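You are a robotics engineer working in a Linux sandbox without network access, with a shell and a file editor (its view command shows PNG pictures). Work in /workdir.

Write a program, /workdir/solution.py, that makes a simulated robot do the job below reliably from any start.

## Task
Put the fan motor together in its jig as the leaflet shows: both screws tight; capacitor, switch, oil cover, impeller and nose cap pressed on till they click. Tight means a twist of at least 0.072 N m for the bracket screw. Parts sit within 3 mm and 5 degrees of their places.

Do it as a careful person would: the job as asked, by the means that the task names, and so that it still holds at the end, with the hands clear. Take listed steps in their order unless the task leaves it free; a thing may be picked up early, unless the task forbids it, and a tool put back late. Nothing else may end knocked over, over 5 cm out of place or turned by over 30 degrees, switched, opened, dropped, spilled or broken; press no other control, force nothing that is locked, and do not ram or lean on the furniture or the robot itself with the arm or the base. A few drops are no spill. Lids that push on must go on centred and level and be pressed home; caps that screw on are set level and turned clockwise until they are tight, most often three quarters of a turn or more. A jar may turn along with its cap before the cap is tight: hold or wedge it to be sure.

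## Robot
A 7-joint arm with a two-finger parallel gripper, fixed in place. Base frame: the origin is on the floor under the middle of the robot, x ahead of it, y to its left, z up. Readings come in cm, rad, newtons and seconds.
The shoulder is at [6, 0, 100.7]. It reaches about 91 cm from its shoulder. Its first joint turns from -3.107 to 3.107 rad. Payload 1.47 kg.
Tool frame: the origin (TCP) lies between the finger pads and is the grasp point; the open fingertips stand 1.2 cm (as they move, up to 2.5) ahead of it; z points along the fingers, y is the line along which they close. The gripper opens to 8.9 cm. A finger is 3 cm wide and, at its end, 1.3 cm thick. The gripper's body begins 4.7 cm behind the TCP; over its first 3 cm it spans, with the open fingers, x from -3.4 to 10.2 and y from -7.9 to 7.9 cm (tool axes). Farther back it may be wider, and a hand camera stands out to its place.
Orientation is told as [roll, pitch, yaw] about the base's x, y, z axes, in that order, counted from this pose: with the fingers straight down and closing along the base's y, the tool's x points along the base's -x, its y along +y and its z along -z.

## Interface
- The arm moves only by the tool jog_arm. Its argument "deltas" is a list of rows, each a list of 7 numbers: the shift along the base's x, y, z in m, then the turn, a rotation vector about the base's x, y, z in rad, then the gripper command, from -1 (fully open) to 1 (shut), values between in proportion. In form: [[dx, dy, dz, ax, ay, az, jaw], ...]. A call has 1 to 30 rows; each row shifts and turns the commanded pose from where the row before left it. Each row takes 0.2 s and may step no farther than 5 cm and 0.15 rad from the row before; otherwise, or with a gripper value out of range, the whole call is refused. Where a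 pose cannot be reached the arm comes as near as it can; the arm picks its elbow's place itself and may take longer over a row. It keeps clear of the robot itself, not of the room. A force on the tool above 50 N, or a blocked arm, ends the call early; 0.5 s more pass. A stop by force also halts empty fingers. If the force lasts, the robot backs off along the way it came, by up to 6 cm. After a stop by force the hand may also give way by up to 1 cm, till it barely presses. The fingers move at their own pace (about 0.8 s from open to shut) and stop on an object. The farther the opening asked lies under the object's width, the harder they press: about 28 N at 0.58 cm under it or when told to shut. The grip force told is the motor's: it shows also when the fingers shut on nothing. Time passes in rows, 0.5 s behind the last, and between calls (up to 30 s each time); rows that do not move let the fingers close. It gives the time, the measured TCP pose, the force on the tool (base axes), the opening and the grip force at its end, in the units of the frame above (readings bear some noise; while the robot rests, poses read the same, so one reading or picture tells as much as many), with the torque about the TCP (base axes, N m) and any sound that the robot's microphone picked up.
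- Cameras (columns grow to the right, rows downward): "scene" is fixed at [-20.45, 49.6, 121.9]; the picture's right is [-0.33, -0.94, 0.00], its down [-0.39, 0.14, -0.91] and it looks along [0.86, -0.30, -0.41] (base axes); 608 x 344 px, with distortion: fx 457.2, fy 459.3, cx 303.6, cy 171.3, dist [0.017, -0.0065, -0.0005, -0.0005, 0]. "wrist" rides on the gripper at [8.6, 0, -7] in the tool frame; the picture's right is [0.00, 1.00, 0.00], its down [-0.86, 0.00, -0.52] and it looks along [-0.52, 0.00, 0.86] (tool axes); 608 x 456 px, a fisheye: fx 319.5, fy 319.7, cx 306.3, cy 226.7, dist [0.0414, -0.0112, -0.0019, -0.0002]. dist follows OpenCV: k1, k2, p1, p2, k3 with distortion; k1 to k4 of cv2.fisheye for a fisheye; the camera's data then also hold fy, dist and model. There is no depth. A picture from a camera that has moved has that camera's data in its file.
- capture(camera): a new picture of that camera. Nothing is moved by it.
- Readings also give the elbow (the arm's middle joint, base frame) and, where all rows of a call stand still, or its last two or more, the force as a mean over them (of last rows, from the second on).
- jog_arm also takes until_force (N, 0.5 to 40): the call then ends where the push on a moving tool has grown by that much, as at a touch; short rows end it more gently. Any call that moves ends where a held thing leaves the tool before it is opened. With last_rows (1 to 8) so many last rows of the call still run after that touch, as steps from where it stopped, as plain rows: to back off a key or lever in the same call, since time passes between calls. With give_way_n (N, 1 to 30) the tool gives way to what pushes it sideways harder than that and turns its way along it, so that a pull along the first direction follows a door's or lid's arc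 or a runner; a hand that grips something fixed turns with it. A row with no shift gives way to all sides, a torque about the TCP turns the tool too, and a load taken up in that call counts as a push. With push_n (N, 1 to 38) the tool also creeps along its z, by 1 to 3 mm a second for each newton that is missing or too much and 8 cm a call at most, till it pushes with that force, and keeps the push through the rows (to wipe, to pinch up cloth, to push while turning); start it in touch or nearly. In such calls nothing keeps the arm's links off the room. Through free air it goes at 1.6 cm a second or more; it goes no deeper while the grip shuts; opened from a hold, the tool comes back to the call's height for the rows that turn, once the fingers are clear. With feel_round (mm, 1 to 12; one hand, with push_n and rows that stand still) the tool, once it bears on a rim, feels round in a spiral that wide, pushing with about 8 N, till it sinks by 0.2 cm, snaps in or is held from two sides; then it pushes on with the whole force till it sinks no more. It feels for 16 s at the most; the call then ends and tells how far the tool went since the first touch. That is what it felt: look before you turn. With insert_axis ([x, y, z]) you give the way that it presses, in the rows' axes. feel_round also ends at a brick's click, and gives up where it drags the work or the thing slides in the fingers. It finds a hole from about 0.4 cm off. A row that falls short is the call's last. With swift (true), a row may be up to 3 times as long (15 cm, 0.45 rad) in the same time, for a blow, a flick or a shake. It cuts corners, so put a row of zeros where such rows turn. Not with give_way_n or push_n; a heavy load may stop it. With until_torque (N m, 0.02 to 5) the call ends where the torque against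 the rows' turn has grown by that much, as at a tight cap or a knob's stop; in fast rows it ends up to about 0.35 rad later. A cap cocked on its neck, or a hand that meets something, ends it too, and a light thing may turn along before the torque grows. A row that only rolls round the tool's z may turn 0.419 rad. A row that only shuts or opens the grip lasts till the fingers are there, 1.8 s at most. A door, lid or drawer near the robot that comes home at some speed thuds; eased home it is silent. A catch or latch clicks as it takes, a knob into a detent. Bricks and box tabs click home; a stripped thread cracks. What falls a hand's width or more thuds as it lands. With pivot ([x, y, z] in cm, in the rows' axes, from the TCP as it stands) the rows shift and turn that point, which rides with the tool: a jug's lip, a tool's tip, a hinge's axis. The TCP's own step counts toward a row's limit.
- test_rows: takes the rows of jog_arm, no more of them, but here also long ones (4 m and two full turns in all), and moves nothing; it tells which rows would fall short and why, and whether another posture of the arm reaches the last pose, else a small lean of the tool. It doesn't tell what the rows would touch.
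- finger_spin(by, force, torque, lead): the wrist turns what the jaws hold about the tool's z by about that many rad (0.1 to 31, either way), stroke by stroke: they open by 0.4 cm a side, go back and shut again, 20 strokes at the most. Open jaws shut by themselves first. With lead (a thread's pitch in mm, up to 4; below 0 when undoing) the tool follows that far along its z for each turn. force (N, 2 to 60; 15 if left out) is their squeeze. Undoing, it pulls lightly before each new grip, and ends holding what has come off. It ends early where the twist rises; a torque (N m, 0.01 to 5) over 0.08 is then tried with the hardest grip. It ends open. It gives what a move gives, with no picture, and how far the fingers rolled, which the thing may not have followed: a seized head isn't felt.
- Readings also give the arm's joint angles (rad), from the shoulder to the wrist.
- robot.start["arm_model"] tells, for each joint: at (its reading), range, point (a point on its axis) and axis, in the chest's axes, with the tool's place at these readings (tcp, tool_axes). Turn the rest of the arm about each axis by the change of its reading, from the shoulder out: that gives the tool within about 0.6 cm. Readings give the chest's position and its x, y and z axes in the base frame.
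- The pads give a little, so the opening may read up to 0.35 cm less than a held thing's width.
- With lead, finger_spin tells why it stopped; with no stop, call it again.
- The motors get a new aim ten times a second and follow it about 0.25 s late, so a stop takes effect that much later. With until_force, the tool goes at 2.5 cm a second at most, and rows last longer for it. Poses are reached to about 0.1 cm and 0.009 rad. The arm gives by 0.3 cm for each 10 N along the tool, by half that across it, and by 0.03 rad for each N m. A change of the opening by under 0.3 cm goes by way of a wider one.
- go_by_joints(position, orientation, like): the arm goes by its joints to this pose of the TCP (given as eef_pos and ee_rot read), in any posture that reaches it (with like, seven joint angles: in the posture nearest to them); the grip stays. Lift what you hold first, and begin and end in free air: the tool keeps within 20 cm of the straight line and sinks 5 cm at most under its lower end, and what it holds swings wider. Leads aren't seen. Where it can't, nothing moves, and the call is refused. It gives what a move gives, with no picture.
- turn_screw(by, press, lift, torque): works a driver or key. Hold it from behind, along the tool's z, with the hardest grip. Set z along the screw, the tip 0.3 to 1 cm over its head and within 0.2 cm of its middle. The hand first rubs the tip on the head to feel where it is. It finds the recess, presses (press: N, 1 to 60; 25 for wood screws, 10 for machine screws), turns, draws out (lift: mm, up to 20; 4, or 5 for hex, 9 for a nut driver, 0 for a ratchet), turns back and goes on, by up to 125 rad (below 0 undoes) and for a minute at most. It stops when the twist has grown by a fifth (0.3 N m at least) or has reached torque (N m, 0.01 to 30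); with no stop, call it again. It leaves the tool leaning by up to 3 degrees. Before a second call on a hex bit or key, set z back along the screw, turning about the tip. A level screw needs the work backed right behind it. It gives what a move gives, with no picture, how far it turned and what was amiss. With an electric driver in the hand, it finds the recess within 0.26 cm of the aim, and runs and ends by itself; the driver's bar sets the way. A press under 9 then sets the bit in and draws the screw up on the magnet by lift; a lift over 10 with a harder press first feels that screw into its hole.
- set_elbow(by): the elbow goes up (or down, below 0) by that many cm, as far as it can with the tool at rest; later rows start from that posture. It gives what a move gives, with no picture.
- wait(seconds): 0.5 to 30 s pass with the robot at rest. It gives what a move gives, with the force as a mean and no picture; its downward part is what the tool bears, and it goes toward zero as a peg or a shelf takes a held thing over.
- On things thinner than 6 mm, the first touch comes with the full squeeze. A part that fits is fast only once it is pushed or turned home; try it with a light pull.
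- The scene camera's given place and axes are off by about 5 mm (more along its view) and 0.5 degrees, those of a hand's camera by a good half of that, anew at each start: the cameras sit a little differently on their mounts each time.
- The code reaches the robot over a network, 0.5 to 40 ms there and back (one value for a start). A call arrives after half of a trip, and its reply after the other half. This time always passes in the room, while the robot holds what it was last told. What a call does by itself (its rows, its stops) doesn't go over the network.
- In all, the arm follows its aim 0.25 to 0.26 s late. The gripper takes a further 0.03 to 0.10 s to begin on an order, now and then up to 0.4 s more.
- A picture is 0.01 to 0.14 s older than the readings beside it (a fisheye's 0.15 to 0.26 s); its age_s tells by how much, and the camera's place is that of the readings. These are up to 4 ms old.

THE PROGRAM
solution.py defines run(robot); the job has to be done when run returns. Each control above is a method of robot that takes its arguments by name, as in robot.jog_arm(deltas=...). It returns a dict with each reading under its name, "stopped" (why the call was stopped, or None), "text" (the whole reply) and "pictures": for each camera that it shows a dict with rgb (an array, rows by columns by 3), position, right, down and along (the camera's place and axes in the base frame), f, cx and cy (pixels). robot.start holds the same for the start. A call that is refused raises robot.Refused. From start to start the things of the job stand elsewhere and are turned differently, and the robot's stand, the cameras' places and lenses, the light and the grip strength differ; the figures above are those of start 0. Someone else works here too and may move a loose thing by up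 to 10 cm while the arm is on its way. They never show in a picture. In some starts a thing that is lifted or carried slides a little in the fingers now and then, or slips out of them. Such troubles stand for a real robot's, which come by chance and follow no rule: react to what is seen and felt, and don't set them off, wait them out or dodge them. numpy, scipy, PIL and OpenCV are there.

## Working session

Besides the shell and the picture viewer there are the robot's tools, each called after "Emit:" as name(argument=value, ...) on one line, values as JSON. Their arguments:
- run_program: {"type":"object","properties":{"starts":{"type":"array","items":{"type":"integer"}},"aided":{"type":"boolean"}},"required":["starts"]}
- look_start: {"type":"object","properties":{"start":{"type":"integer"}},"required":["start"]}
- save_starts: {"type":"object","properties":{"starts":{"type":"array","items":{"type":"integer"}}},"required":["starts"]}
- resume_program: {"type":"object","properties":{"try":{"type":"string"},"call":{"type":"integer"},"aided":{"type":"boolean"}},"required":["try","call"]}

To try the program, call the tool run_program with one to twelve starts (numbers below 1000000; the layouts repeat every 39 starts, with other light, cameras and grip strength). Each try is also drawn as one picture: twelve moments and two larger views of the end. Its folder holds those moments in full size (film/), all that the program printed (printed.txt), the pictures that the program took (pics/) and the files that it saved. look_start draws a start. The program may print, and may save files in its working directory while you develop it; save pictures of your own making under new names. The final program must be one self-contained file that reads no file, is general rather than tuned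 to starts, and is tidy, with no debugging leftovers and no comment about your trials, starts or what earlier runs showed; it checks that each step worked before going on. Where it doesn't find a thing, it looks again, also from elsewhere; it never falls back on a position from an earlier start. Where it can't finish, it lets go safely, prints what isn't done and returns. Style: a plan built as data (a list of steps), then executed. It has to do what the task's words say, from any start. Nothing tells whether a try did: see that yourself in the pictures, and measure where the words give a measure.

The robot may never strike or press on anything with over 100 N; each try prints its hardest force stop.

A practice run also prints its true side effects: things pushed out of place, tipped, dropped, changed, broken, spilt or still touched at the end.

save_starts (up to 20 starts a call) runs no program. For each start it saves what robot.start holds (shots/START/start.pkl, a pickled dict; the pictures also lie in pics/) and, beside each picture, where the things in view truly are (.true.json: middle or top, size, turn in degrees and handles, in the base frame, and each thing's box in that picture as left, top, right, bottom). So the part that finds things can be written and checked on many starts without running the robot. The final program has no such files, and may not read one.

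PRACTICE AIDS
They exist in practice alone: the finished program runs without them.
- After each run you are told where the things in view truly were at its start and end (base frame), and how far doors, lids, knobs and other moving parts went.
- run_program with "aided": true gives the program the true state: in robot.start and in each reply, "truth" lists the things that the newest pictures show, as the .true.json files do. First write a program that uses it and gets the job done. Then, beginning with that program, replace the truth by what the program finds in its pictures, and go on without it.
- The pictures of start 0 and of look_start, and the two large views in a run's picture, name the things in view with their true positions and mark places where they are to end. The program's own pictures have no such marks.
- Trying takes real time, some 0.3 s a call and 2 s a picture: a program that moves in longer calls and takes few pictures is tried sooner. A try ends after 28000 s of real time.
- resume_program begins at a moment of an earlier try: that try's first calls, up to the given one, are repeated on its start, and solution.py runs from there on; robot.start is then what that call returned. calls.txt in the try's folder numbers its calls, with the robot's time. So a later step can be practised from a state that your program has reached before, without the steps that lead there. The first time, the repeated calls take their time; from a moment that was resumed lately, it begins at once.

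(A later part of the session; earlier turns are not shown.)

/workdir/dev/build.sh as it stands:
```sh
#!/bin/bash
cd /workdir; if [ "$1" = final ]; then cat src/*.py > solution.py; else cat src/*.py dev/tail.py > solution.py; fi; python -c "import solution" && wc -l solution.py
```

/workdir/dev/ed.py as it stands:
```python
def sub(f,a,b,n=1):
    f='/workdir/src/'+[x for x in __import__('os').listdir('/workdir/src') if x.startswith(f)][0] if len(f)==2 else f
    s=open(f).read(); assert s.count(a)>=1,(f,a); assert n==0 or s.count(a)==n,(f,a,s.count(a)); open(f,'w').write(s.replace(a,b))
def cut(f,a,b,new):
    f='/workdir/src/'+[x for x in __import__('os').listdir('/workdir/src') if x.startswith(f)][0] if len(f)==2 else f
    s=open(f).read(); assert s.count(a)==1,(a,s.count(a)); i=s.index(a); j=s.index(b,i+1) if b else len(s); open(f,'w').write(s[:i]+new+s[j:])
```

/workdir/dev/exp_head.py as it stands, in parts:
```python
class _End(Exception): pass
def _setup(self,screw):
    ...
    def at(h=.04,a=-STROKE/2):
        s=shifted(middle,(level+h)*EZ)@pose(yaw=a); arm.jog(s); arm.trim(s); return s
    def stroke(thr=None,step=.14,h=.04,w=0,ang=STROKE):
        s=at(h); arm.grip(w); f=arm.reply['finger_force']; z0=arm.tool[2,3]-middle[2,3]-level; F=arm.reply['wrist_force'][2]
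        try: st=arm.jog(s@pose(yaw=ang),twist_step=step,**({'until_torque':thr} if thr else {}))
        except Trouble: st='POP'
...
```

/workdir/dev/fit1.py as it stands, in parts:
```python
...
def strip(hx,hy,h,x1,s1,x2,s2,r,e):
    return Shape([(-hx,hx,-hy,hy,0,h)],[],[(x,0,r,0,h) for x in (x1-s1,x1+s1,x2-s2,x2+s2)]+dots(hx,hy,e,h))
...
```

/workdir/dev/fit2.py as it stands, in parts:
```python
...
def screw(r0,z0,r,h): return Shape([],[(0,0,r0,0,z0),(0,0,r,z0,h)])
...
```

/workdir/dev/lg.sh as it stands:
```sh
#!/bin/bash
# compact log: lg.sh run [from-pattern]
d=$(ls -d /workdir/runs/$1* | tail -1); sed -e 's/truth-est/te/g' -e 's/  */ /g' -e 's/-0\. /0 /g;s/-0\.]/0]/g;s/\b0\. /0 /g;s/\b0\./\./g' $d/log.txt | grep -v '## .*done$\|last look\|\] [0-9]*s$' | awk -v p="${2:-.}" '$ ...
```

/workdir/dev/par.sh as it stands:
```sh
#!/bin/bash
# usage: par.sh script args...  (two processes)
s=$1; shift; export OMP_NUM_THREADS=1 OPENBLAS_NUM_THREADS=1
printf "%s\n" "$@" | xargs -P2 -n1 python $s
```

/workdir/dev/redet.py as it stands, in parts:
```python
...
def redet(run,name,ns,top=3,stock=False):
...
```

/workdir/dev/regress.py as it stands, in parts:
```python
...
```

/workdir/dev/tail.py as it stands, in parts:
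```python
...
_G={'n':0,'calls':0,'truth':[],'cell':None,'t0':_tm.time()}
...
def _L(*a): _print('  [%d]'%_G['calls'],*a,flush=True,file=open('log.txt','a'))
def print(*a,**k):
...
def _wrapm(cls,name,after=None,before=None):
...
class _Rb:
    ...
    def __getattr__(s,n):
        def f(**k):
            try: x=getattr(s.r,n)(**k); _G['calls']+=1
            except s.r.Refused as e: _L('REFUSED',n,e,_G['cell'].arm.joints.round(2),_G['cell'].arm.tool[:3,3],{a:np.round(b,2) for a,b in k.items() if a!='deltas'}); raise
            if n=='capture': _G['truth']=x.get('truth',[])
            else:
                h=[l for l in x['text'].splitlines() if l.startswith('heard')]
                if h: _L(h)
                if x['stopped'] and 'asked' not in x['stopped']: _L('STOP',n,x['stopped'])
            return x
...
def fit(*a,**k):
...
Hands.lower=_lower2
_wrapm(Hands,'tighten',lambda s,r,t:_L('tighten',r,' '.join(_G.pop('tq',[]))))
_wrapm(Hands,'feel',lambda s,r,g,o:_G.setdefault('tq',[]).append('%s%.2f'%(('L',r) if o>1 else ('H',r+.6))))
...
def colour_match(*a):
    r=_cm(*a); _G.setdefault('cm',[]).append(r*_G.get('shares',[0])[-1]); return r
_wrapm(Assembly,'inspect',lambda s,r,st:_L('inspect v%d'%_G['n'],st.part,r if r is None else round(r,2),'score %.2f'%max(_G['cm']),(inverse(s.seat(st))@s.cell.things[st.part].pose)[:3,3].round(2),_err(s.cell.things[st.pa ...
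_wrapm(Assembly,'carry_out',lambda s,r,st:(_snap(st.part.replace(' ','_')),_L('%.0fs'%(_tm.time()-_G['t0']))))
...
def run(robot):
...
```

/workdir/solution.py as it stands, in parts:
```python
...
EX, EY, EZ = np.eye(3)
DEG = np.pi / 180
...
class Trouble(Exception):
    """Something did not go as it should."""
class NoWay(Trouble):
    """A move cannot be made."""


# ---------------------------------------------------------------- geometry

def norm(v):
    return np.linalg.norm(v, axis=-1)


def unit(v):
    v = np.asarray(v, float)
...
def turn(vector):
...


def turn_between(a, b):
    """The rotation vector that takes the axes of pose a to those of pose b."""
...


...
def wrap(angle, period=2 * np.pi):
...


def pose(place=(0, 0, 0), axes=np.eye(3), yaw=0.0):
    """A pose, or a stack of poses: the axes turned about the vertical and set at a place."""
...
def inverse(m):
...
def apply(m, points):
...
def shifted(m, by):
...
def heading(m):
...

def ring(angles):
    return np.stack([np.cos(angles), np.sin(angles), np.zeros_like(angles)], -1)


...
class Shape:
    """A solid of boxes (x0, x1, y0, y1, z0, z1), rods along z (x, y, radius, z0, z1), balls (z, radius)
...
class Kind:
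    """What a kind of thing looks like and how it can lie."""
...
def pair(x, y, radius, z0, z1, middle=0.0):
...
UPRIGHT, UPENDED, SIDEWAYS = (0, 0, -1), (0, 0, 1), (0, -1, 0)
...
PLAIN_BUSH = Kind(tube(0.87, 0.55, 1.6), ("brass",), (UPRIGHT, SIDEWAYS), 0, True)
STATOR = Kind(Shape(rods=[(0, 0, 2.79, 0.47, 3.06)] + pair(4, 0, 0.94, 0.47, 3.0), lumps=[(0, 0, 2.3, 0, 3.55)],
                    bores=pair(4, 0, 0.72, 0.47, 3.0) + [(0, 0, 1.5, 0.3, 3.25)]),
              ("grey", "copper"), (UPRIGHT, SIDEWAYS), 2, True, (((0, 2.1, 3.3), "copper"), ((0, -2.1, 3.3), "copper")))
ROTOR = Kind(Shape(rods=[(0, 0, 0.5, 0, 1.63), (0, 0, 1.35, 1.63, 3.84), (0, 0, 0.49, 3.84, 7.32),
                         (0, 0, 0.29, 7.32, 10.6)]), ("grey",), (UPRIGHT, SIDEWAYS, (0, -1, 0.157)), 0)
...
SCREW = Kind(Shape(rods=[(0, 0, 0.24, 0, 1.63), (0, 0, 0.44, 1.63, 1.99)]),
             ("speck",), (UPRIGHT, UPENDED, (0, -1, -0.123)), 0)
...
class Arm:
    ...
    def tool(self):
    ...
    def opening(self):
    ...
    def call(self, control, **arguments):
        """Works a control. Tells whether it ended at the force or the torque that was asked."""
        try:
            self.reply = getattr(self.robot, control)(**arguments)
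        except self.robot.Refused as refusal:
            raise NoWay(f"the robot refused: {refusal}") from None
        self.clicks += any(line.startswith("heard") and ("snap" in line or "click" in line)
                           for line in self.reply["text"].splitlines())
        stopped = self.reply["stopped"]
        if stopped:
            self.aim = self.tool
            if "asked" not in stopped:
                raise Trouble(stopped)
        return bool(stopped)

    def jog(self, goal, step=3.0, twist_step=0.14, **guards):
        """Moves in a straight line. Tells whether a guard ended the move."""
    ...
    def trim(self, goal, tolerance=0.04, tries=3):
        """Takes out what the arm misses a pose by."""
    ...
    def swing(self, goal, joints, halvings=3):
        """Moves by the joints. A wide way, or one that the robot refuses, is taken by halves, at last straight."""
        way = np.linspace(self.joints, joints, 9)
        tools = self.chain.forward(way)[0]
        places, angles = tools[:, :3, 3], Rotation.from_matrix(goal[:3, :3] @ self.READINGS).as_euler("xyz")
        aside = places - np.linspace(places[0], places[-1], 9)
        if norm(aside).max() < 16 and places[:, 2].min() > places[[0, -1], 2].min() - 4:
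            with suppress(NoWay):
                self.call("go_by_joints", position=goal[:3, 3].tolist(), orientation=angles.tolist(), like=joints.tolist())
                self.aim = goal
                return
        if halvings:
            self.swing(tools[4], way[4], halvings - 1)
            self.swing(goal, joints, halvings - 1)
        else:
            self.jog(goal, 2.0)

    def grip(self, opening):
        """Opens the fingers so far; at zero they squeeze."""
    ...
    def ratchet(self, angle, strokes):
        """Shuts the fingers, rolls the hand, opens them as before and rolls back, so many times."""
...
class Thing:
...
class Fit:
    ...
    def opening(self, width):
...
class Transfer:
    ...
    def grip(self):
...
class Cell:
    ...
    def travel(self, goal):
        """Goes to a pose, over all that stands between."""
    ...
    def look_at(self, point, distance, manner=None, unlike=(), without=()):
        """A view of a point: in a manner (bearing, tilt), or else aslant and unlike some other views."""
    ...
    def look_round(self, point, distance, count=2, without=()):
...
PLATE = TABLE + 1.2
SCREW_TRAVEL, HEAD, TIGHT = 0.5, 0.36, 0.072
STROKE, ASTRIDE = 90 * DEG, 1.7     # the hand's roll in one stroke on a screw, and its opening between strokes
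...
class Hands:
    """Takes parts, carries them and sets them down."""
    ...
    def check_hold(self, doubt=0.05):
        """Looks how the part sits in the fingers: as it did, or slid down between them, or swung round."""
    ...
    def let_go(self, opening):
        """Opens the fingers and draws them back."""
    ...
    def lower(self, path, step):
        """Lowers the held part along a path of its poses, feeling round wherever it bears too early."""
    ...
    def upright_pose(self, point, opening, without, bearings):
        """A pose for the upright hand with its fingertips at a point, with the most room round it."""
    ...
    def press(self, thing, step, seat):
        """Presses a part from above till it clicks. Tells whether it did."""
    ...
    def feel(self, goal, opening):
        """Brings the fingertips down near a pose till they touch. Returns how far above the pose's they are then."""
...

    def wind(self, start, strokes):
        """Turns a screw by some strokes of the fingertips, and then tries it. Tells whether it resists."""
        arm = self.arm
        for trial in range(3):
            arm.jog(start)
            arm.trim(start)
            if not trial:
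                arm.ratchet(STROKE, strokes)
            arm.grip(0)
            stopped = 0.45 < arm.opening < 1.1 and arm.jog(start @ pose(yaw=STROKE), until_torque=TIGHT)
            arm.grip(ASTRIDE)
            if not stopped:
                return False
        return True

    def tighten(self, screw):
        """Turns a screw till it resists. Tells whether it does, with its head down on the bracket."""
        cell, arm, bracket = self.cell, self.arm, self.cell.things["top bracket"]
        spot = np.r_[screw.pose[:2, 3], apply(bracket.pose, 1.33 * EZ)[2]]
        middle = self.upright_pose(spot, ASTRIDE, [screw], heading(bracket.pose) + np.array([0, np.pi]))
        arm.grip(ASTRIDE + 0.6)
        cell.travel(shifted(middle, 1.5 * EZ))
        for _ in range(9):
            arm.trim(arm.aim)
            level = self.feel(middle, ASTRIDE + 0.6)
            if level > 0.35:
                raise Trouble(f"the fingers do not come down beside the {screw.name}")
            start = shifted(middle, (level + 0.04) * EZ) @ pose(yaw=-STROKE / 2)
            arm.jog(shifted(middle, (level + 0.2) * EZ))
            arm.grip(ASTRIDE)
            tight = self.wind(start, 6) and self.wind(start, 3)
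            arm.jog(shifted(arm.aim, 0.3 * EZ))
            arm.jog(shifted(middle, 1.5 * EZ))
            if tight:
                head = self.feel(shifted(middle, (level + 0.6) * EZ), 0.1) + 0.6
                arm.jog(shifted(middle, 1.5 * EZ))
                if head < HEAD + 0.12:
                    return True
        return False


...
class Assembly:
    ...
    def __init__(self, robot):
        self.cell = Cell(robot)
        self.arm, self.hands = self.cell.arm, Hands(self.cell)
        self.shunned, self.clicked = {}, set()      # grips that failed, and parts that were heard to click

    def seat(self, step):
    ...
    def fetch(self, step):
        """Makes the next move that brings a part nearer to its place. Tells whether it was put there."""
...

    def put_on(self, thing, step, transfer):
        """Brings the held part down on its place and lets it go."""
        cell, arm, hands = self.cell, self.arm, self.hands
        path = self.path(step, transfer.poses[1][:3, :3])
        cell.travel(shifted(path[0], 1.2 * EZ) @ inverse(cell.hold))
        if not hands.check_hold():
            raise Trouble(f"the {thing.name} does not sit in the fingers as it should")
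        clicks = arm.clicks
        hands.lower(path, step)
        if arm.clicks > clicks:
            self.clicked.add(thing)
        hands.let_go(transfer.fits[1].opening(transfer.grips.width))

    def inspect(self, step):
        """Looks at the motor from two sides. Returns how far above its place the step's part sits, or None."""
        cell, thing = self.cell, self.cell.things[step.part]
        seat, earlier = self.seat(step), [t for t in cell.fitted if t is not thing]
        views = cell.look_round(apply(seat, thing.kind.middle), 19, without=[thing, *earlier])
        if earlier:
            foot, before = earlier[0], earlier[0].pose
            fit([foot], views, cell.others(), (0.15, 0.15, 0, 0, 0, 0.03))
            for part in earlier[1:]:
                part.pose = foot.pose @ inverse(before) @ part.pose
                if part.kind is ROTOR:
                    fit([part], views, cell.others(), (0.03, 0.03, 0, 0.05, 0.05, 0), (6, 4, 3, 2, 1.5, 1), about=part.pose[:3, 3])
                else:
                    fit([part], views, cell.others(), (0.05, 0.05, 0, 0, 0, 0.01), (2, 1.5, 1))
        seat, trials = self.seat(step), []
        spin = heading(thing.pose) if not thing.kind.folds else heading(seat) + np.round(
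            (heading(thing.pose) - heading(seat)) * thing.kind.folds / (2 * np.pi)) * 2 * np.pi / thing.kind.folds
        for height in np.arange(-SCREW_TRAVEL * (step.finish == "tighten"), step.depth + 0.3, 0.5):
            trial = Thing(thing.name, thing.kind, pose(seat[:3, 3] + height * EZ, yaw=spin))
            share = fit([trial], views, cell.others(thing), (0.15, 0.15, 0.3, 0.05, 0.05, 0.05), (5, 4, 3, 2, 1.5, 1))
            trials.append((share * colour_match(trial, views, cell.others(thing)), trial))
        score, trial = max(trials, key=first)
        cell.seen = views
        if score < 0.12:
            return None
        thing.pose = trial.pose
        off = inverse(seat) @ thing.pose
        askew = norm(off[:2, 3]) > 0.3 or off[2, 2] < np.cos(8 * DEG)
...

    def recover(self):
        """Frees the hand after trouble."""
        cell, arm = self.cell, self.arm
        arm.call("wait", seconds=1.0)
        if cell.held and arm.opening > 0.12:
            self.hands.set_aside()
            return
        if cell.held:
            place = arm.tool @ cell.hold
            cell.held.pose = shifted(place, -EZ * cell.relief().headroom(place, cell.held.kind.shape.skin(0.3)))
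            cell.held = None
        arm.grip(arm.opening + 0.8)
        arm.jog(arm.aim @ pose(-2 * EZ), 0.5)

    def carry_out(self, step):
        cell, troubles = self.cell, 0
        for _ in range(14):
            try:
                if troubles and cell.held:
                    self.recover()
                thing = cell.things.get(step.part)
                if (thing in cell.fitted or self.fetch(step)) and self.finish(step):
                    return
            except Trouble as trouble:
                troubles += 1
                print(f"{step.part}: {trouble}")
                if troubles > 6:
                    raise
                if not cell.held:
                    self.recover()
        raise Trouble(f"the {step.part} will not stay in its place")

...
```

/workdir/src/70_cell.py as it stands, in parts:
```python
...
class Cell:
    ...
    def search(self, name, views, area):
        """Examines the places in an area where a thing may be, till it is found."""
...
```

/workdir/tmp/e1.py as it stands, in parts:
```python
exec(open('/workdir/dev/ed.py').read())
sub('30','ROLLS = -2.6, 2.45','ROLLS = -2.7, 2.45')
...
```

```bash
cd /workdir; python - <<'E'
exec(open('/workdir/dev/ed.py').read())
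cut('20','STATOR = Kind(','ROTOR = Kind(','''STATOR = Kind(Shape(rods=pair(4, 0, 0.94, 0.47, 3.0),
                    lumps=[(0, 0, 2.72, 0.47, 3.06)] + [(x, y, 0.3, 0, 3.55) for x, y, _ in 2.15 * ring(np.arange(8) * 45 * DEG)],
                    bores=pair(4, 0, 0.72, 0.47, 3.0) + [(0, 0, 1.55, 0.3, 3.25), (0, 0, 2.67, 0.3, 3.25)]),
              ("grey", "copper"), (UPRIGHT, SIDEWAYS), 2, True, (((0, 2.1, 3.3), "copper"), ((0, -2.1, 3.3), "copper")))
''')
sub('10','''def ring(angles):''','''def roll_pitch_yaw(axes):
    yaw = heading(axes)
    rest = turn(-yaw * EZ) @ axes
    return np.array([np.arctan2(-rest[1, 2], rest[1, 1]), np.arctan2(-rest[2, 0], rest[0, 0]), yaw])


def ring(angles):''')
sub('30','Rotation.from_matrix(goal[:3, :3] @ self.READINGS).as_euler("xyz")','roll_pitch_yaw(goal[:3, :3] @ self.READINGS)')
cut('80','    def wind(self, start, strokes):','\n\n# ------','''    def wind(self, start, strokes):
        """Turns a screw by some strokes of the fingertips, and then tries it. Tells whether it resists."""
        arm = self.arm
        for count in (strokes, 0):
            arm.grip(ASTRIDE)
            arm.jog(start)
            arm.trim(start)
            arm.ratchet(STROKE, count)
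        arm.grip(0)
        if arm.opening < 0.3:
            raise Lost("there is no screw between the fingertips")
        return arm.jog(start @ pose(yaw=STROKE), until_torque=SNUG)

    def run_down(self, screw):
        """Turns a screw in with the fingertips. Tells whether its head has come down on the bracket."""
        cell, arm, bracket = self.cell, self.arm, self.cell.things["top bracket"]
        spot = np.r_[screw.pose[:2, 3], apply(bracket.pose, 1.33 * EZ)[2]]
        middle = self.upright_pose(spot, ASTRIDE, [screw], heading(bracket.pose) + np.array([0, np.pi]))
        arm.grip(ASTRIDE + 0.6)
        cell.travel(shifted(middle, 1.5 * EZ))
        for strokes in (12, 9, 3, 3, 3, 6, 6, 6):
            arm.trim(arm.aim)
            level = self.feel(middle, ASTRIDE + 0.6)
            if level > 0.35:
                raise Trouble(f"the fingers do not come down beside the {screw.name}")
            arm.jog(shifted(middle, (level + 0.2) * EZ))
            try:
                resists = self.wind(shifted(middle, (level + 0.03) * EZ) @ pose(yaw=-STROKE / 2), strokes)
            except Slip:
                resists = True
            arm.grip(ASTRIDE)
            arm.jog(shifted(arm.aim, 0.3 * EZ))
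            arm.jog(shifted(middle, 1.5 * EZ))
            if resists:
                head = self.feel(shifted(middle, (level + 0.6) * EZ), 0.1) + 0.6
                arm.jog(shifted(middle, 1.5 * EZ))
                if head < HEAD + 0.12:
                    return True
        return False
''')
sub('80','SCREW_TRAVEL, HEAD, TIGHT = 0.5, 0.36, 0.072','SCREW_TRAVEL, HEAD, SNUG, TIGHT = 0.5, 0.36, 0.04, 0.072')
sub('10','''    """A move cannot be made."""
''','''    """A move cannot be made."""


class Slip(Trouble):
    """What the fingers held has left them."""


class Lost(Trouble):
    """A part is not where it was put."""
''')
sub('30','raise Trouble(stopped)','raise (Slip if "left the tool" in stopped else Trouble)(stopped)')
cut('80','    def put_on(self','    def recover(self):','''    def put_on(self, thing, step, transfer):
        """Brings the held part down on its place and lets it go."""
        cell, arm, hands = self.cell, self.arm, self.hands
        path = self.path(step, transfer.poses[1][:3, :3])
        cell.travel(shifted(path[0], 1.2 * EZ) @ inverse(cell.hold))
        if not hands.check_hold():
            raise Trouble(f"the {thing.name} does not sit in the fingers as it should")
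        self.clicks = arm.clicks
        hands.lower(path, step)
        hands.let_go(transfer.fits[1].opening(transfer.grips.width))
        cell.fitted.append(thing)

    def follow_motor(self, views, parts):
        """Fits the parts that are on the motor to some views: the foot bracket has play in the jig."""
        others, before = self.cell.others(), parts[0].pose
        fit(parts[:1], views, others, (0.2, 0.2, 0, 0, 0, 0.04), (6, 4, 3, 2, 1.5, 1, 1))
        for part in parts[1:]:
            part.pose = parts[0].pose @ inverse(before) @ part.pose
            if part.kind is ROTOR:
                fit([part], views, others, (0.03, 0.03, 0, 0.05, 0.05, 0), (6, 4, 3, 2, 1.5, 1), about=part.pose[:3, 3])
            else:
                fit([part], views, others, (0.05, 0.05, 0, 0, 0, 0.01), (2, 1.5, 1))

    def inspect(self, step):
        """Looks at the motor from two sides, or more while in doubt. Tells whether the step's part is in its place."""
        cell, thing = self.cell, self.cell.things[step.part]
        spot, folds = apply(self.seat(step), thing.kind.middle), thing.kind.folds or np.inf
        views = cell.look_round(spot, 19, 1, cell.fitted)
        while len(views) < 4:
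            views.append(cell.look_at(spot, 19, unlike=views, without=cell.fitted))
            if cell.fitted[0] is not thing:
                self.follow_motor(views, cell.fitted[:-1])
            seat, trials = self.seat(step), []
            spin = heading(thing.pose) - wrap(heading(thing.pose) - heading(seat), 2 * np.pi / min(folds, 360))
            for height in np.arange(-SCREW_TRAVEL * (thing.kind is SCREW), step.depth + 0.3, 0.5):
                trial = Thing(thing.name, thing.kind, pose(seat[:3, 3] + height * EZ, yaw=spin))
                share = fit([trial], views, cell.others(thing), (0.15, 0.15, 0.3, 0.05, 0.05, 0.05), (5, 4, 3, 2, 1.5, 1))
                off = inverse(seat) @ trial.pose
                placed = norm(off[:2, 3]) < 0.3 and off[2, 2] > np.cos(8 * DEG) and off[2, 3] < max(0.35, step.snug)
                trials.append((share * colour_match(trial, views, cell.others(thing)) * (1 + 0.15 * placed), placed, trial))
            score, placed, trial = max(trials, key=first)
            if placed and score > 0.14:
                break
        cell.seen, placed = views, placed and score > 0.1
        if thing.kind is SCREW or (thing in self.fast and not placed):
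            thing.pose = pose(seat[:3, 3], yaw=spin)
            return True
        if score > 0.1:
            thing.pose = trial.pose
        if placed and thing.kind is not ROTOR and thing.pose[2, 3] < seat[2, 3] + 0.35:
            thing.pose = pose((*thing.pose[:2, 3], seat[2, 3]), yaw=heading(thing.pose))
        return placed

    def finish(self, step):
        """Checks a part that has been let go on the motor and makes it fast. Tells whether it is done."""
        thing = self.cell.things[step.part]
        if step.finish == "click" and self.arm.clicks > self.clicks:
            self.fast.add(thing)
        if not self.inspect(step):
            raise Lost(f"the {thing.name} is not in its place")
        if step.finish == "click" and thing not in self.fast:
            self.hands.press(thing, step, self.seat(step))
            return False
        if step.finish == "tighten":
            if not self.hands.run_down(thing):
                return False
            self.fast.add(thing)
            self.inspect(step)
            thing.pose = shifted(thing.pose, -SCREW_TRAVEL * EZ)
        return True

''')
sub('80','''        self.shunned, self.clicked = {}, set()      # grips that failed, and parts that were heard to click
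''','''        self.shunned, self.fast = {}, set()         # grips that failed, and parts that have clicked or been screwed down
        self.clicks = 0                             # the clicks that were heard before the last part was put on
''')
sub('80','''                print(f"{step.part}: {trouble}")
''','''                print(f"{step.part}: {trouble}")
                if isinstance(trouble, Lost) and thing in cell.fitted and thing not in self.fast:
                    cell.fitted.remove(thing)
''')
sub('80','''                thing = cell.things.get(step.part)
                if (thing in cell.fitted or self.fetch(step)) and self.finish(step):
                    return
            except Trouble as trouble:
                troubles += 1
''','''                if (cell.things.get(step.part) in cell.fitted or self.fetch(step)) and self.finish(step):
                    return
            except Trouble as trouble:
                thing, troubles = cell.things.get(step.part), troubles + 1
''')
sub('dev/tail.py',"_wrapm(Hands,'tighten',lambda s,r,t:_L('tighten',r,' '.join(_G.pop('tq',[]))))","_wrapm(Hands,'run_down',lambda s,r,t:_L('run_down',r,' '.join(_G.pop('tq',[]))))")
sub('dev/tail.py',"r if r is None else round(r,2),","r,")
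sub('dev/tail.py',"            try: x=getattr(s.r,n)(**k); _G['calls']+=1\n","            if _G['calls']>2200 or _tm.time()-_G['t0']>2700: raise RuntimeError('dev cap')\n            try: x=getattr(s.r,n)(**k); _G['calls']+=1\n")
E
cat > tmp/x1.py <<'E'
_rd=Hands.run_down
def _exp(self,screw):
    r=_rd(self,screw)
    if not r: return r
    try:
        _setup(self,screw); say('level',round(level,2),yaw())
        say('pinch',[(stroke(None,.14,0),yaw()) for _ in range(2)])
        def top(F,w,thr=.13):
            arm.jog(shifted(arm.aim,1.5*EZ)); at(1.5); arm.grip(w if w else .02); at(.8); arm.jog(shifted(arm.aim,-.9*EZ),.06,until_force=3); z=arm.tool[2,3]-middle[2,3]-level; s=arm.tool; Fz=0
            try:
                arm.call('jog_arm',deltas=[[0.]*6+[arm.jaw]]*10,push_n=F); arm.aim=s=arm.tool; Fz=arm.reply['wrist_force'][2]
                st=arm.jog(s@pose(yaw=1.2),twist_step=.08,push_n=F,until_torque=thr)
            except Trouble as e: st=str(e)[:50]
            r='%s%.0f(z%.2f>%.2f F%.0f w%.2f)'%({True:'*',False:'-'}.get(st,st),norm(turn_between(arm.tool,s))/DEG,z,arm.tool[2,3]-middle[2,3]-level,Fz,arm.opening)
            arm.aim=arm.tool; arm.jog(shifted(arm.aim,2*EZ)); arm.aim=arm.tool; arm.grip(ASTRIDE); return r
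        for F,w in ((20,0),(36,0),(36,.55),(36,.55)): say('top',F,w,top(F,w),yaw())
        at(2)
    except Trouble as e: say('EXP',e); arm.grip(2.3); arm.jog(shifted(arm.aim,2*EZ))
    return True
Hands.run_down=_exp
E
dev/par.sh dev/fake.py 039_start57 039_start47 2>&1 | tail -5; cat src/*.py dev/tail.py dev/exp_head.py tmp/x1.py > solution.py; python -c "import solution"
```

```text
039_start57 65s swit>spare c0.7 t-11/-8 g0.60/0.60 | hub
039_start47 71s swit>spare c0.7 t0/0 g0.60/0.60 | swit c3.4 t67/-23 g0.60/0.20 | capa>spare c2.7 t0/0 g100.60/0.60 | hub | top >spare c2.4 t13/13 g0.60/0.60
```

```bash
cd /workdir; python - <<'E'
exec(open('/workdir/dev/ed.py').read())
sub('80','''        hands.let_go(transfer.fits[1].opening(transfer.grips.width))
        cell.fitted.append(thing)
''','''        cell.fitted.append(thing)
        hands.let_go(transfer.fits[1].opening(transfer.grips.width))
''')
E
cat src/*.py dev/tail.py dev/exp_head.py tmp/x1.py > solution.py; python -c "import solution"
```

```text
(no output)
```

Emit:
run_program(starts=[42,79,41,45], aided=true)

```text
start 42: the program did not end by itself; ended at 693 s after 422 calls; force stops 0; side effects: none; picture: runs/042_start42/film.png
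truly, at the start (base frame, cm): motor foot bracket middle [17.2, 47.7, 76.8], turned 44.0 degrees; plain bush middle [29.6, 41.0, 74.8], turned -93.0 degrees; wound stator middle [32.5, 52.1, 75.8], turned -18.0 degrees; rotor middle [47.1, 28.0, 79.3], turned 176.0 degrees; shaft spacer middle [46.1, 13.2, 74.5], turned 61.0 degrees; motor top bracket middle [38.8, 58.9, 74.6], turned 122.0 degrees; flanged bush middle [55.9, 13.9, 74.8], turned 103.0 degrees; run capacitor middle [51.7, 33.0, 74.7], turned 50.0 degrees; bracket screw middle [45.0, 51.7, 75.0], turned 1.0 degrees; speed switch middle [48.4, 18.5, 74.7], turned 45.0 degrees; oil cover middle [66.8, 21.6, 74.6], turned -50.0 degrees; fan impeller middle [48.6, 44.0, 75.1], turned -45.0 degrees; nose cap middle [41.8, 15.9, 75.0], turned 18.0 degrees; green cross screwdriver middle [64.5, 31.7, 75.5], turned -45.0 degrees
truly, at the end (base frame, cm):

start 79: the program ran to its end; ended at 1688 s after 1054 calls; force stops 0; side effects: none; picture: runs/042_start79/film.png
truly, at the start (base frame, cm): motor foot bracket middle [23.6, 42.5, 76.8], turned 158.0 degrees; plain bush middle [36.9, 19.1, 74.8], turned 97.0 degrees; wound stator middle [37.9, 45.9, 75.8], turned -51.0 degrees; rotor middle [73.0, 23.7, 75.3], turned 135.0 degrees; shaft spacer middle [41.3, 15.7, 74.5], turned -144.0 degrees; motor top bracket middle [37.9, 59.5, 74.6], turned 101.0 degrees; flanged bush middle [35.1, 35.1, 74.8], turned 153.0 degrees; run capacitor middle [52.7, 13.7, 74.7], turned 46.0 degrees; bracket screw middle [43.4, 35.9, 75.0], turned -21.0 degrees; bracket screw middle [59.8, 11.0, 75.0], turned 114.0 degrees; speed switch middle [55.1, 29.4, 74.7], turned 151.0 degrees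; oil cover middle [55.1, 5.1, 74.6], turned -128.0 degrees; fan impeller middle [52.2, 40.4, 75.1], turned -45.0 degrees; nose cap middle [65.7, 14.1, 75.0], turned -120.0 degrees; green cross screwdriver middle [66.5, 28.9, 75.5], turned -37.0 degrees; leaflet middle [67.7, 52.0, 87.3], turned -46.0 degrees
truly, at the end (base frame, cm): motor foot bracket middle [41.9, 27.7, 78.0], turned -45.0 degrees; wound stator middle [41.9, 27.6, 78.3], turned 135.0 degrees; motor top bracket middle [41.9, 27.7, 80.9], turned -45.0 degrees; run capacitor middle [38.7, 24.4, 77.4], turned 135.0 degrees; bracket screw middle [39.0, 30.4, 81.0], turned -89.0 degrees; speed switch middle [45.1, 30.8, 77.5], turned 135.0 degrees; oil cover middle [41.9, 27.7, 82.2], turned 128.0 degrees; fan impeller middle [42.4, 27.1, 84.1], turned -45.0 degrees; nose cap middle [41.9, 27.7, 86.3], turned 180.0 degrees; green cross screwdriver middle [66.5, 28.9, 75.5], turned -37.0 degrees; protection card middle [25.7, 59.2, 76.3], turned -45.0 degrees; yellow link bar middle [15.2, 55.5, 74.8], turned -45.0 degrees; leaflet middle [67.7, 52.0, 87.3], turned -46.0 degrees; blade fuse middle [29.6, 63.1, 76.1], turned -45.0 degrees; blue link bar middle [8.8, 52.0, 74.8], turned -45.0 degrees

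start 41: the program ran to its end; ended at 1394 s after 870 calls; force stops 0; side effects: none; picture: runs/042_start41/film.png
truly, at the start (base frame, cm): motor foot bracket middle [30.4, 48.8, 76.8], turned -139.0 degrees; plain bush middle [51.1, 30.5, 74.8], turned -81.0 degrees; wound stator middle [23.6, 60.3, 75.8], turned 1.0 degrees; rotor middle [55.3, 44.7, 79.3], turned 96.0 degrees; shaft spacer middle [52.8, 21.6, 74.5], turned -15.0 degrees; motor top bracket middle [41.0, 67.1, 74.6], turned 1.0 degrees; flanged bush middle [60.4, 24.9, 74.8], turned -79.0 degrees; run capacitor middle [43.0, 28.9, 74.7], turned 178.0 degrees; bracket screw middle [44.8, 45.9, 76.2], turned 22.0 degrees; bracket screw middle [57.2, 25.2, 74.3], turned 77.0 degrees; speed switch middle [39.7, 53.0, 74.7], turned -180.0 degrees; oil cover middle [54.1, 26.9, 74.6], turned 125.0 degrees; fan impeller middle [49.4, 56.5, 75.1], turned -32.0 degrees; nose cap middle [66.7, 29.2, 75.0], turned 142.0 degrees
truly, at the end (base frame, cm): motor foot bracket middle [41.8, 41.9, 78.0], turned -45.0 degrees; wound stator middle [41.7, 41.8, 78.3], turned 135.0 degrees; rotor middle [41.7, 41.9, 81.0], turned 97.0 degrees; shaft spacer middle [41.7, 41.8, 80.1], turned -17.0 degrees; motor top bracket middle [41.7, 41.9, 80.9], turned -46.0 degrees; flanged bush middle [60.4, 24.9, 74.8], turned -79.0 degrees; run capacitor middle [38.5, 38.6, 77.4], turned 135.0 degrees; bracket screw middle [38.9, 44.7, 81.0], turned 37.0 degrees; bracket screw middle [32.2, 50.7, 74.3], turned 127.0 degrees; speed switch middle [45.0, 45.1, 77.3], turned 135.0 degrees; oil cover middle [54.1, 26.9, 74.6], turned 125.0 degrees; fan impeller middle [49.4, 56.5, 75.1], turned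 -32.0 degrees; nose cap middle [66.7, 29.2, 75.0], turned 142.0 degrees; green cross screwdriver middle [67.3, 43.5, 75.5], turned -51.0 degrees; protection card middle [25.7, 73.3, 76.3], turned -45.0 degrees; yellow link bar middle [15.2, 69.6, 74.8], turned -45.0 degrees
second screw: the second screw does not go in
second screw: the second screw did not meet the bench
second screw: the second screw did not meet the bench
second screw: the second screw did not meet the bench
second screw: the second screw did not meet the bench
second screw: the second screw did not meet the bench
second screw: the second screw did not meet the bench
Stopped: the second screw did not meet the bench. Not done: second screw, flanged bush, oil cover, impeller, nose cap.

start 45: the program ran to its end; ended at 1766 s after 1084 calls; force stops 0; side effects: none; picture: runs/042_start45/film.png
truly, at the start (base frame, cm): motor foot bracket middle [29.5, 47.6, 76.8], turned 86.0 degrees; plain bush middle [50.7, 28.7, 74.8], turned 88.0 degrees; wound stator middle [34.9, 61.4, 75.8], turned -57.0 degrees; rotor middle [57.0, 29.6, 79.3], turned -40.0 degrees; shaft spacer middle [62.1, 14.5, 74.5], turned 40.0 degrees; motor top bracket middle [42.5, 55.7, 74.6], turned -135.0 degrees; flanged bush middle [54.6, 24.4, 74.8], turned -15.0 degrees; run capacitor middle [56.8, 17.2, 74.7], turned -41.0 degrees; bracket screw middle [55.8, 26.9, 74.3], turned 13.0 degrees; speed switch middle [48.9, 46.7, 75.0], turned 126.0 degrees; oil cover middle [46.0, 25.6, 74.6], turned -48.0 degrees; fan impeller middle [55.9, 50.3, 75.1], turned -44.0 degrees; nose cap middle [65.8, 37.6, 75.0], turned 129.0 degrees; green cross screwdriver middle [71.4, 39.7, 75.5], turned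 -49.0 degrees
truly, at the end (base frame, cm): motor foot bracket middle [45.5, 38.3, 78.0], turned -45.0 degrees; wound stator middle [45.4, 38.2, 78.3], turned 135.0 degrees; motor top bracket middle [45.4, 38.2, 80.9], turned 136.0 degrees; run capacitor middle [42.2, 35.0, 77.4], turned 135.0 degrees; bracket screw middle [42.6, 41.0, 81.0], turned 69.0 degrees; speed switch middle [48.7, 41.4, 77.3], turned 135.0 degrees; oil cover middle [45.5, 38.2, 82.2], turned -31.0 degrees; fan impeller middle [46.0, 37.6, 84.1], turned -46.0 degrees; nose cap middle [45.4, 38.2, 86.3], turned 126.0 degrees; green cross screwdriver middle [71.4, 39.7, 75.5], turned -49.0 degrees; protection card middle [29.2, 69.8, 76.3], turned -45.0 degrees; leaflet middle [69.8, 62.8, 87.3], turned -43.0 degrees; yellow link bar middle [18.7, 66.1, 74.8], turned -45.0 degrees; blade fuse middle [33.1, 73.7, 76.1], turned -45.0 degrees; blue link bar middle [12.4, 62.6, 74.8], turned -45.0 degrees
oil cover: the fingers did not close on the oil cover
```

```bash
cd /workdir; grep -h ' X ' runs/042_start{79,41,45}/log.txt | cut -c1-150; tail -4 runs/042_start42/log.txt | cut -c1-200; cat runs/042_start42/printed.txt | tail; tail -3 runs/042_start42/calls.txt | cut -c1-200
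```

```text
  [604] X level -0.01 [-84]
  [615] X pinch [('-90(z0.01>0.00 f28)', [-86]), ('-90(z0.03>0.00 f28)', [-88])]
  [629] X top 20 0 -69(z0.28>0.29 F18 w0.00) [-88]
  [640] X top 36 0 -69(z0.30>0.23 F36 w0.04) [-91]
  [656] X top 36 0.55 stopped in row 6: the held thing left the tool; th17(z0.37>0.35 F35 w0.60) [-91]
  [668] X top 36 0.55 stopped in row 7: the held thing left the tool; th22(z0.36>0.36 F35 w0.59) [-90]
  [816] X level -0.01 [-89, 117]
  [829] X pinch [('-90(z-0.02>-0.01 f28)', [-89, 97]), ('-90(z-0.03>-0.04 f28)', [-89, 96])]
  [843] X top 20 0 -69(z0.29>0.26 F21 w0.03) [-89, 95]
  [856] X top 36 0 *35(z0.29>0.29 F36 w0.00) [-89, 94]
  [871] X top 36 0.55 *45(z0.36>0.35 F37 w0.58) [-89, 94]
  [885] X top 36 0.55 *50(z0.36>0.36 F34 w0.60) [-89, 94]
  [580] X level -0.0 [56]
  [596] X pinch [('-90(z-0.02>0.01 f28)', [45]), ('-90(z-0.02>-0.01 f28)', [43])]
  [611] X top 20 0 -69(z0.29>0.27 F20 w0.00) [42]
  [622] X top 36 0 -69(z0.29>0.23 F36 w0.00) [40]
  [630] X EXP stopped in row 1: the held thing left the tool; the commanded pose is now the measured one
  [565] X level -0.0 [75]
  [581] X pinch [('-90(z0.09>0.07 f28)', [73]), ('-90(z0.01>-0.02 f28)', [72])]
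  [594] X top 20 0 -68(z0.30>0.27 F20 w0.00) [70]
  [609] X top 36 0 -69(z0.29>0.22 F37 w0.00) [68]
  [619] X top 36 0.55 stopped in row 10: the held thing left the tool; t37(z0.33>0.35 F36 w0.61) [68]
  [635] X top 36 0.55 stopped in row 6: the held thing left the tool; th19(z0.34>0.34 F36 w0.58) [68]
  [797] X level -0.02 [77]
  [812] X pinch [('-90(z-0.01>-0.01 f28)', [69, 56]), ('-90(z-0.01>0.00 f26)', [69, 56])]
  [828] X top 20 0 -69(z0.31>0.28 F21 w0.01) [55]
  [841] X top 36 0 *46(z0.31>0.32 F35 w0.00) [54]
  [857] X top 36 0.55 stopped in row 4: the held thing left the tool; th12(z0.36>0.36 F37 w0.55) [54]
  [871] X top 36 0.55 stopped in row 7: the held thing left the tool; th22(z0.36>0.37 F35 w0.61) [54]
  [413] inspect v90 spacer True score 0.41 [0.01 0.01 0.  ] tilt 0.0 truth-est [0.05 0.05 0.09] tilt 0 foot [-0.03 -0.09]
  [413] 574s
  [413] ## spacer: done
  [419] examine top bracket v92 True 0.44 [-19.19  20.12   0.82] tilt 0.0 truth-est [-0.01 -0.   -0.07] tilt 0
417 692.3 s go_by_joints
418 693.3 s wait
419 693.3 s capture
```

```bash
cd /workdir; cat > dev/odd.py <<'E'
# odd.py run... : only the unusual lines of the logs
import re,sys,glob,os,numpy as np
for a in sys.argv[1:]:
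  for d in sorted(glob.glob(f'/workdir/runs/{a}*')):
    print('==',d.split('/')[-1]); last=None; n=0
    for l in open(d+'/log.txt'):
        l=re.sub(' +',' ',l.strip()).replace('truth-est','te'); w=l.split(); k=w[1] if len(w)>1 else ''
        m=re.search(r'tilt ([\d.]+) te \[(.*?)\] tilt (\d+)',l); e=0
        if m and 'impeller' not in l and not (k=='hold' and cur=='impeller'):
            dt=abs(float(m[1])-int(m[3])); e=np.linalg.norm(np.array(m[2].split(),float))>.25 or 4<dt<176
        if k=='pick': cur=w[2]
        odd={'examine':lambda:e or 'False' in l or float(re.search(r'True ([\d.]+)',l)[1])<.26,'hold':lambda:e or 'False' in l,'inspect':lambda:(e and 'screw' not in l) or 'False' in l or float(re.search(r'score ([\d.]+)',l)[1])<.16,
         'lower':lambda:int(w[2])>7,'##':lambda:not l.endswith('done'),'pick':lambda:float(re.search(r'cost ([\d.]+)',l)[1])>4,'stock':lambda:'[]' not in l,'run_down':lambda:'False' in l or len(w)>18,
         'last':lambda:float(w[-1])<.3,'push':lambda:False,'X':lambda:False,'POSTURE':lambda:False,'STOP':lambda:False,'tighten':lambda:True}.get(k,lambda:not re.match(r'\[\d+\] (\d+s|.*snap.*)$',l))()
        if odd:
            key=k+(w[2] if len(w)>2 and k!='hold' else '')
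            n=n+1 if key==last else 0; last=key
            if n<int(os.environ.get('N',3)): print(re.sub(r'(?<![\d])0\.(?=\d)','.',l).replace('-0. ','0 ').replace('0. ','0 ')[:int(os.environ.get('W',170))])
E
python dev/odd.py 042
```

```text
== 042_start41
[250] hold v54 w 3.40 True steady .61 slid .77 swung .78 moved [-.27 0 .21] [0 0 0.] tilt .2 te [ .03 -.03 .26] tilt 0
[638] inspect v102 first screw True score .15 [0 0 0.] tilt .0 te [ .02 0 -.5 ] tilt 0 foot [-.05 .09]
[694] hold v113 w .90 True steady .52 slid .73 swung .78 moved [-.62 .01 .35] [0 0 0.] tilt 83.0 te [-.14 -.06 .69] tilt 81
[700] hold v114 w .90 True steady .74 slid .71 swung .74 moved [ 0 .01 0 ] [0 0 -.1] tilt .1 te [ .51 -.49 .25] tilt 2
[811] lower 28 touches [-.1 -.05 .86] F[-1 -1 0] | [.11 .07 .88] F[0 0 0] | [ .08 -.09 .9 ] F[0 0 1] | [.08 .25 .89] F[0 0 0] | [-.19 -.22 .92] F[-1 -1 1] | [.32 .19 .89]
[811] ## second screw: the second screw does not go in
[813] REFUSED go_by_joints it found no way there; nothing moved [.56 .33 .04 1.72 .4 1.19 1.21] [46.3 36.96 93.94] {'position': array([30.83, 49.25, 92.45]), 'orientation
[814] REFUSED go_by_joints it found no way there; nothing moved [.97 .31 .03 2.09 .59 .21 .47] [40.08 51.06 88.91] {'position': array([30.83, 49.25, 92.45]), 'orientation
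[819] hold v115 w .90 True steady .74 slid .70 swung .64 moved [0 -.01 0 ] [ .1 0 0 ] tilt 83.2 te [-.1 -.1 .73] tilt 81
[821] ## second screw: the second screw did not meet the bench
[826] hold v116 w .90 True steady .73 slid .69 swung .64 moved [0 0 -0.] [ 0 0 -0.] tilt 82.9 te [-.15 -.11 .71] tilt 81
[828] ## second screw: the second screw did not meet the bench
[833] hold v117 w .90 True steady .74 slid .69 swung .64 moved [ 0 0 0.] [ 0 0 -0.] tilt 82.9 te [-.08 -.12 .69] tilt 81
[835] ## second screw: the second screw did not meet the bench
[840] hold v118 w .90 True steady .74 slid .71 swung .64 moved [0 0 -0.] [ 0 0 -0.] tilt 82.9 te [-.06 -.1 .69] tilt 81
[842] ## second screw: the second screw did not meet the bench
[847] hold v119 w .90 True steady .75 slid .72 swung .66 moved [0 0 -0.] [ 0 0 -0.] tilt 82.9 te [-.05 -.11 .71] tilt 81
[849] ## second screw: the second screw did not meet the bench
[854] hold v120 w .90 True steady .75 slid .72 swung .65 moved [ 0 0 0.] [ 0 0 -0.] tilt 82.9 te [-.13 -.02 .71] tilt 81
[856] ## second screw: the second screw did not meet the bench
[856] ## Stopped: the second screw did not meet the bench. Not done: second screw, flanged bush, oil cover, impeller, nose cap.
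[861] hold v121 w .90 True steady .75 slid .70 swung .65 moved [ 0 0 0.] [ 0 0 -0.] tilt 82.9 te [-.06 -.08 .69] tilt 81
== 042_start42
[62] examine second screw v20 False .19 [29.02 4.76 1.27] tilt .0 te [.03 .03 .01] tilt 0
[73] examine second screw v23 False .08 [22.76 24.63 1.27] tilt .0 te [-26.68 19.25 0 ] tilt 0
[86] examine second screw v27 False .12 [-3.68 24.55 1.27] tilt .0 te [-7.92 .62 .01] tilt 0
[99] stock ['second screw'] [24.7 0 2. ] 213s
[184] REFUSED go_by_joints it found no way there; nothing moved [ .31 .21 .07 2.59 -1.65 -1.03 .39] [24.73 34.49 92.25] {'position': array([58.06, 34.67, 83.09]), 'orient
[221] REFUSED go_by_joints it found no way there; nothing moved [ .9 .43 -.08 1.87 -.62 .93 1.93] [50.54 33.94 85.52] {'position': array([24.88, 34.14, 82.49]), 'orientat
[222] REFUSED go_by_joints it found no way there; nothing moved [ .83 .33 -.12 2.14 -1.32 .16 1.44] [48.49 40.41 85.22] {'position': array([24.88, 34.14, 82.49]), 'orient
== 042_start45
[121] hold v32 w 1.98 True steady .60 slid .67 swung .76 moved [.02 .02 .01] [0 0 .1] tilt 76.0 te [-.03 -.04 -.3 ] tilt 76
[125] hold v33 w 1.98 True steady .60 slid .64 swung .74 moved [0 .01 0 ] [0 0 .1] tilt 89.9 te [ .11 -.07 -.27] tilt 90
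[215] REFUSED go_by_joints it found no way there; nothing moved [ 1.25 .75 -.01 1.52 -.59 1.26 -.79] [34.77 48.19 79.5 ] {'position': array([40.4 , 33.48, 94.22]), 'orien
[216] REFUSED go_by_joints it found no way there; nothing moved [ 1.03 .31 -.03 2.17 -.3 .39 -.4 ] [36.48 45.87 82.94] {'position': array([40.4 , 33.48, 94.22]), 'orienta
[451] pick first screw cost 4.1 w .88 tilts [7, 90] gaps .6 .0 .6 to [-3.9 -.08 6.5 ] q7 [-.3 2.4]
[950] ## oil cover: the fingers did not close on the oil cover
[960] examine oil cover v127 False .05 [ 9.5 -8.37 .61] tilt .0 te [ 4.37 -4.76 -.01] tilt 0
== 042_start79
[163] REFUSED go_by_joints it found no way there; nothing moved [-.22 .64 .04 2.54 -.95 -1.05 -.05] [51.76 12.76 80.63] {'position': array([36.05, 24.75, 96. ]), 'orienta
[254] lower 24 touches [-.01 0 .57] F[-1 0 0] | [ .01 -.04 .46] F[0 0 1] | [-.02 .05 .47] F[-1 -1 0] | [-.05 -.16 .24] F[ 0 0 -2] | [-.04 -.06 .24] F[0 0 0] | [-.02 -.07 
[349] examine rotor v64 True .24 [24.84 17.81 1.35] tilt 90.0 te [ .09 .06 -.05] tilt 90
[381] examine rotor v71 True .22 [-15.99 -7.33 1.35] tilt 90.0 te [ .01 .17 -.05] tilt 90
[395] REFUSED go_by_joints it found no way there; nothing moved [ .63 .32 -.03 2.04 -.84 .45 .19] [56.88 31.51 87.66] {'position': array([41.27, 25.79, 90.62]), 'orientat
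[686] inspect v102 first screw True score .12 [0 0 0.] tilt .0 te [-.08 -.08 -.5 ] tilt 0 foot [.06 .03]
[805] run_down True L-.01 -(z.04 w.00) -(z-.02 w.04) L-.01 *61(z-.06 w.93) H.63 L-.00 -(z-.05 w.88) L-.00 *13(z-.05 w.90) H.34
```

```bash
cd /workdir; W=330 dev/lg.sh 042_start79 | awk -F'[][]' '$2>=150 && $2<=290' | cut -c1-330; W=200 dev/lg.sh 042_start41 | awk -F'[][]' '($2>=236 && $2<=262) || ($2>=640 && $2<=700)'; python dev/vv.py 042_start41 53:cap:3 54:cap:3 112:second:2.5 113:second:2.5
```

```text
 [150] examine capacitor v36 True .33 [17.89 -2.05 .71] tilt 90.0 te [ 0 .02 -.01] tilt 90
 [150] pick capacitor cost 4.0 w 3.17 tilts [60, -30] gaps .6 .0 .6 to [14.63 -2.46 1.68] q7 [-.1 1. ]
 [162] hold v38 w 3.25 True steady .70 slid .67 swung .76 moved [ 0 -.01 .01] [ 0 0 0] tilt 90.0 te [0 .01 .12] tilt 90
 [163] REFUSED go_by_joints it found no way there; nothing moved [-.22 .64 .04 2.54 -.95 -1.05 -.05] [51.76 12.76 80.63] {'position': array([36.05, 24.75, 96. ]), 'orientation': array([ 0 , 0 , -2.36]), 'like': array([ .69, -.26, 0 , 2.33, 0 , 1.07, -.1 ])}
 [169] hold v39 w 3.25 True steady .75 slid .77 swung .71 moved [ 0 0 .] [0 0 .] tilt 89.9 te [-.02 -.07 -.08] tilt 90
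 [180] examine capacitor v41 True .30 [13.07 -3.5 1.68] tilt 90.0 te [-.06 .03 .02] tilt 90
 [180] pick capacitor cost 2.2 w 1.42 tilts [60, -30] gaps .35 .0 .6 to [ .01 -4.46 1.8 ] q7 [.1 .7]
 [192] hold v43 w 1.39 True steady .60 slid .62 swung .68 moved [-.01 -.02 -.02] [ .1 0 -.1] tilt 90.0 te [-.02 .08 .09] tilt 90
 [198] hold v44 w 1.39 True steady .72 slid .66 swung .73 moved [0 -.01 0 ] [0 0 0] tilt .2 te [ .02 -.04 -.04] tilt 1
 [201] push 9 .77 -> sank .12
 [254] ['heard: snap']
 [254] push 9 .44 -> sank .23
 [254] lower 24 touches [-.01 0 .57] F[-1 0 0] | [ .01 -.04 .46] F[0 0 1] | [-.02 .05 .47] F[-1 -1 0] | [-.05 -.16 .24] F[ 0 0 -2] | [-.04 -.06 .24] F[0 0 0] | [-.02 -.07 .01] F[-1 -1 1] -> .01
 [263] inspect v46 capacitor True score .23 [ .09 -.06 0 ] tilt .0 te [.05 .06 .02] tilt 0 foot [ .08 -.03]
 [269] examine plain bush v48 True .47 [ 2.6 -9.38 .8 ] tilt .0 te [-.02 -.01 0 ] tilt 0
 [269] pick plain bush cost 1.0 w 1.74 tilts [0, 0] gaps .6 .0 .6 to [ .08 -.03 1.6 ] q7 [ 0 -.9]
 [279] hold v50 w 1.76 True steady .74 slid .78 swung .80 moved [-.03 -.01 0 ] [0 0 .] tilt .1 te [ .04 0 -.03] tilt 0
 [284] hold v51 w 1.76 True steady .67 slid .66 swung .68 moved [-.01 .02 0 ] [ 0 0 0] tilt .3 te [-.05 .03 -.05] tilt 0
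 [290] lower 1 touches [-.04 -.02 0 ] F[0 0 0] -> .00
 [244] hold v53 w 3.40 True steady .58 slid .49 swung .70 moved [0 0 .] [0 0 .] tilt 90.0 te [ .09 -.06 .01] tilt 90
 [250] hold v54 w 3.40 True steady .61 slid .77 swung .78 moved [-.27 0 .21] [0 0 .] tilt .2 te [ .03 -.03 .26] tilt 0
 [256] push 9 .54 -> sank .26
 [257] ['heard: snap']
 [257] push 20 .49 -> sank .39
 [257] lower 2 touches [ .02 -.03 .34] F[ 1 0 -1] | [-.02 -.01 .09] F[0 0 0] -> -.28
 [651] examine second screw v105 True .32 [22.52 -.87 .39] tilt 83.0 te [-.08 .03 -.06] tilt 81
 [651] pick second screw cost 2.7 w .88 tilts [8, 8] gaps .35 .0 .6 to [-13. .86 .24] q7 [.6 .4]
 [663] hold v107 w .85 True steady .59 slid .58 swung .64 moved [-.03 .01 0 ] [0 0 .] tilt 83.0 te [-.06 .01 -.01] tilt 81
 [669] hold v108 w .85 True steady .50 slid .44 swung .63 moved [-.02 0 0 ] [0 0 .] tilt 83.0 te [-.08 -.05 .01] tilt 81
 [682] examine second screw v111 True .35 [-13.02 -.45 .39] tilt 83.0 te [-.07 0 -.06] tilt 81
 [682] pick second screw cost 3.7 w .88 tilts [60, -23] gaps .6 .0 .35 to [3.89 .09 6.5 ] q7 [0 1.1]
 [694] hold v113 w .90 True steady .52 slid .73 swung .78 moved [-.62 .01 .35] [0 0 .] tilt 83.0 te [-.14 -.06 .69] tilt 81
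 [700] hold v114 w .90 True steady .74 slid .71 swung .74 moved [ 0 .01 0 ] [0 0 -.1] tilt .1 te [ .51 -.49 .25] tilt 2
```

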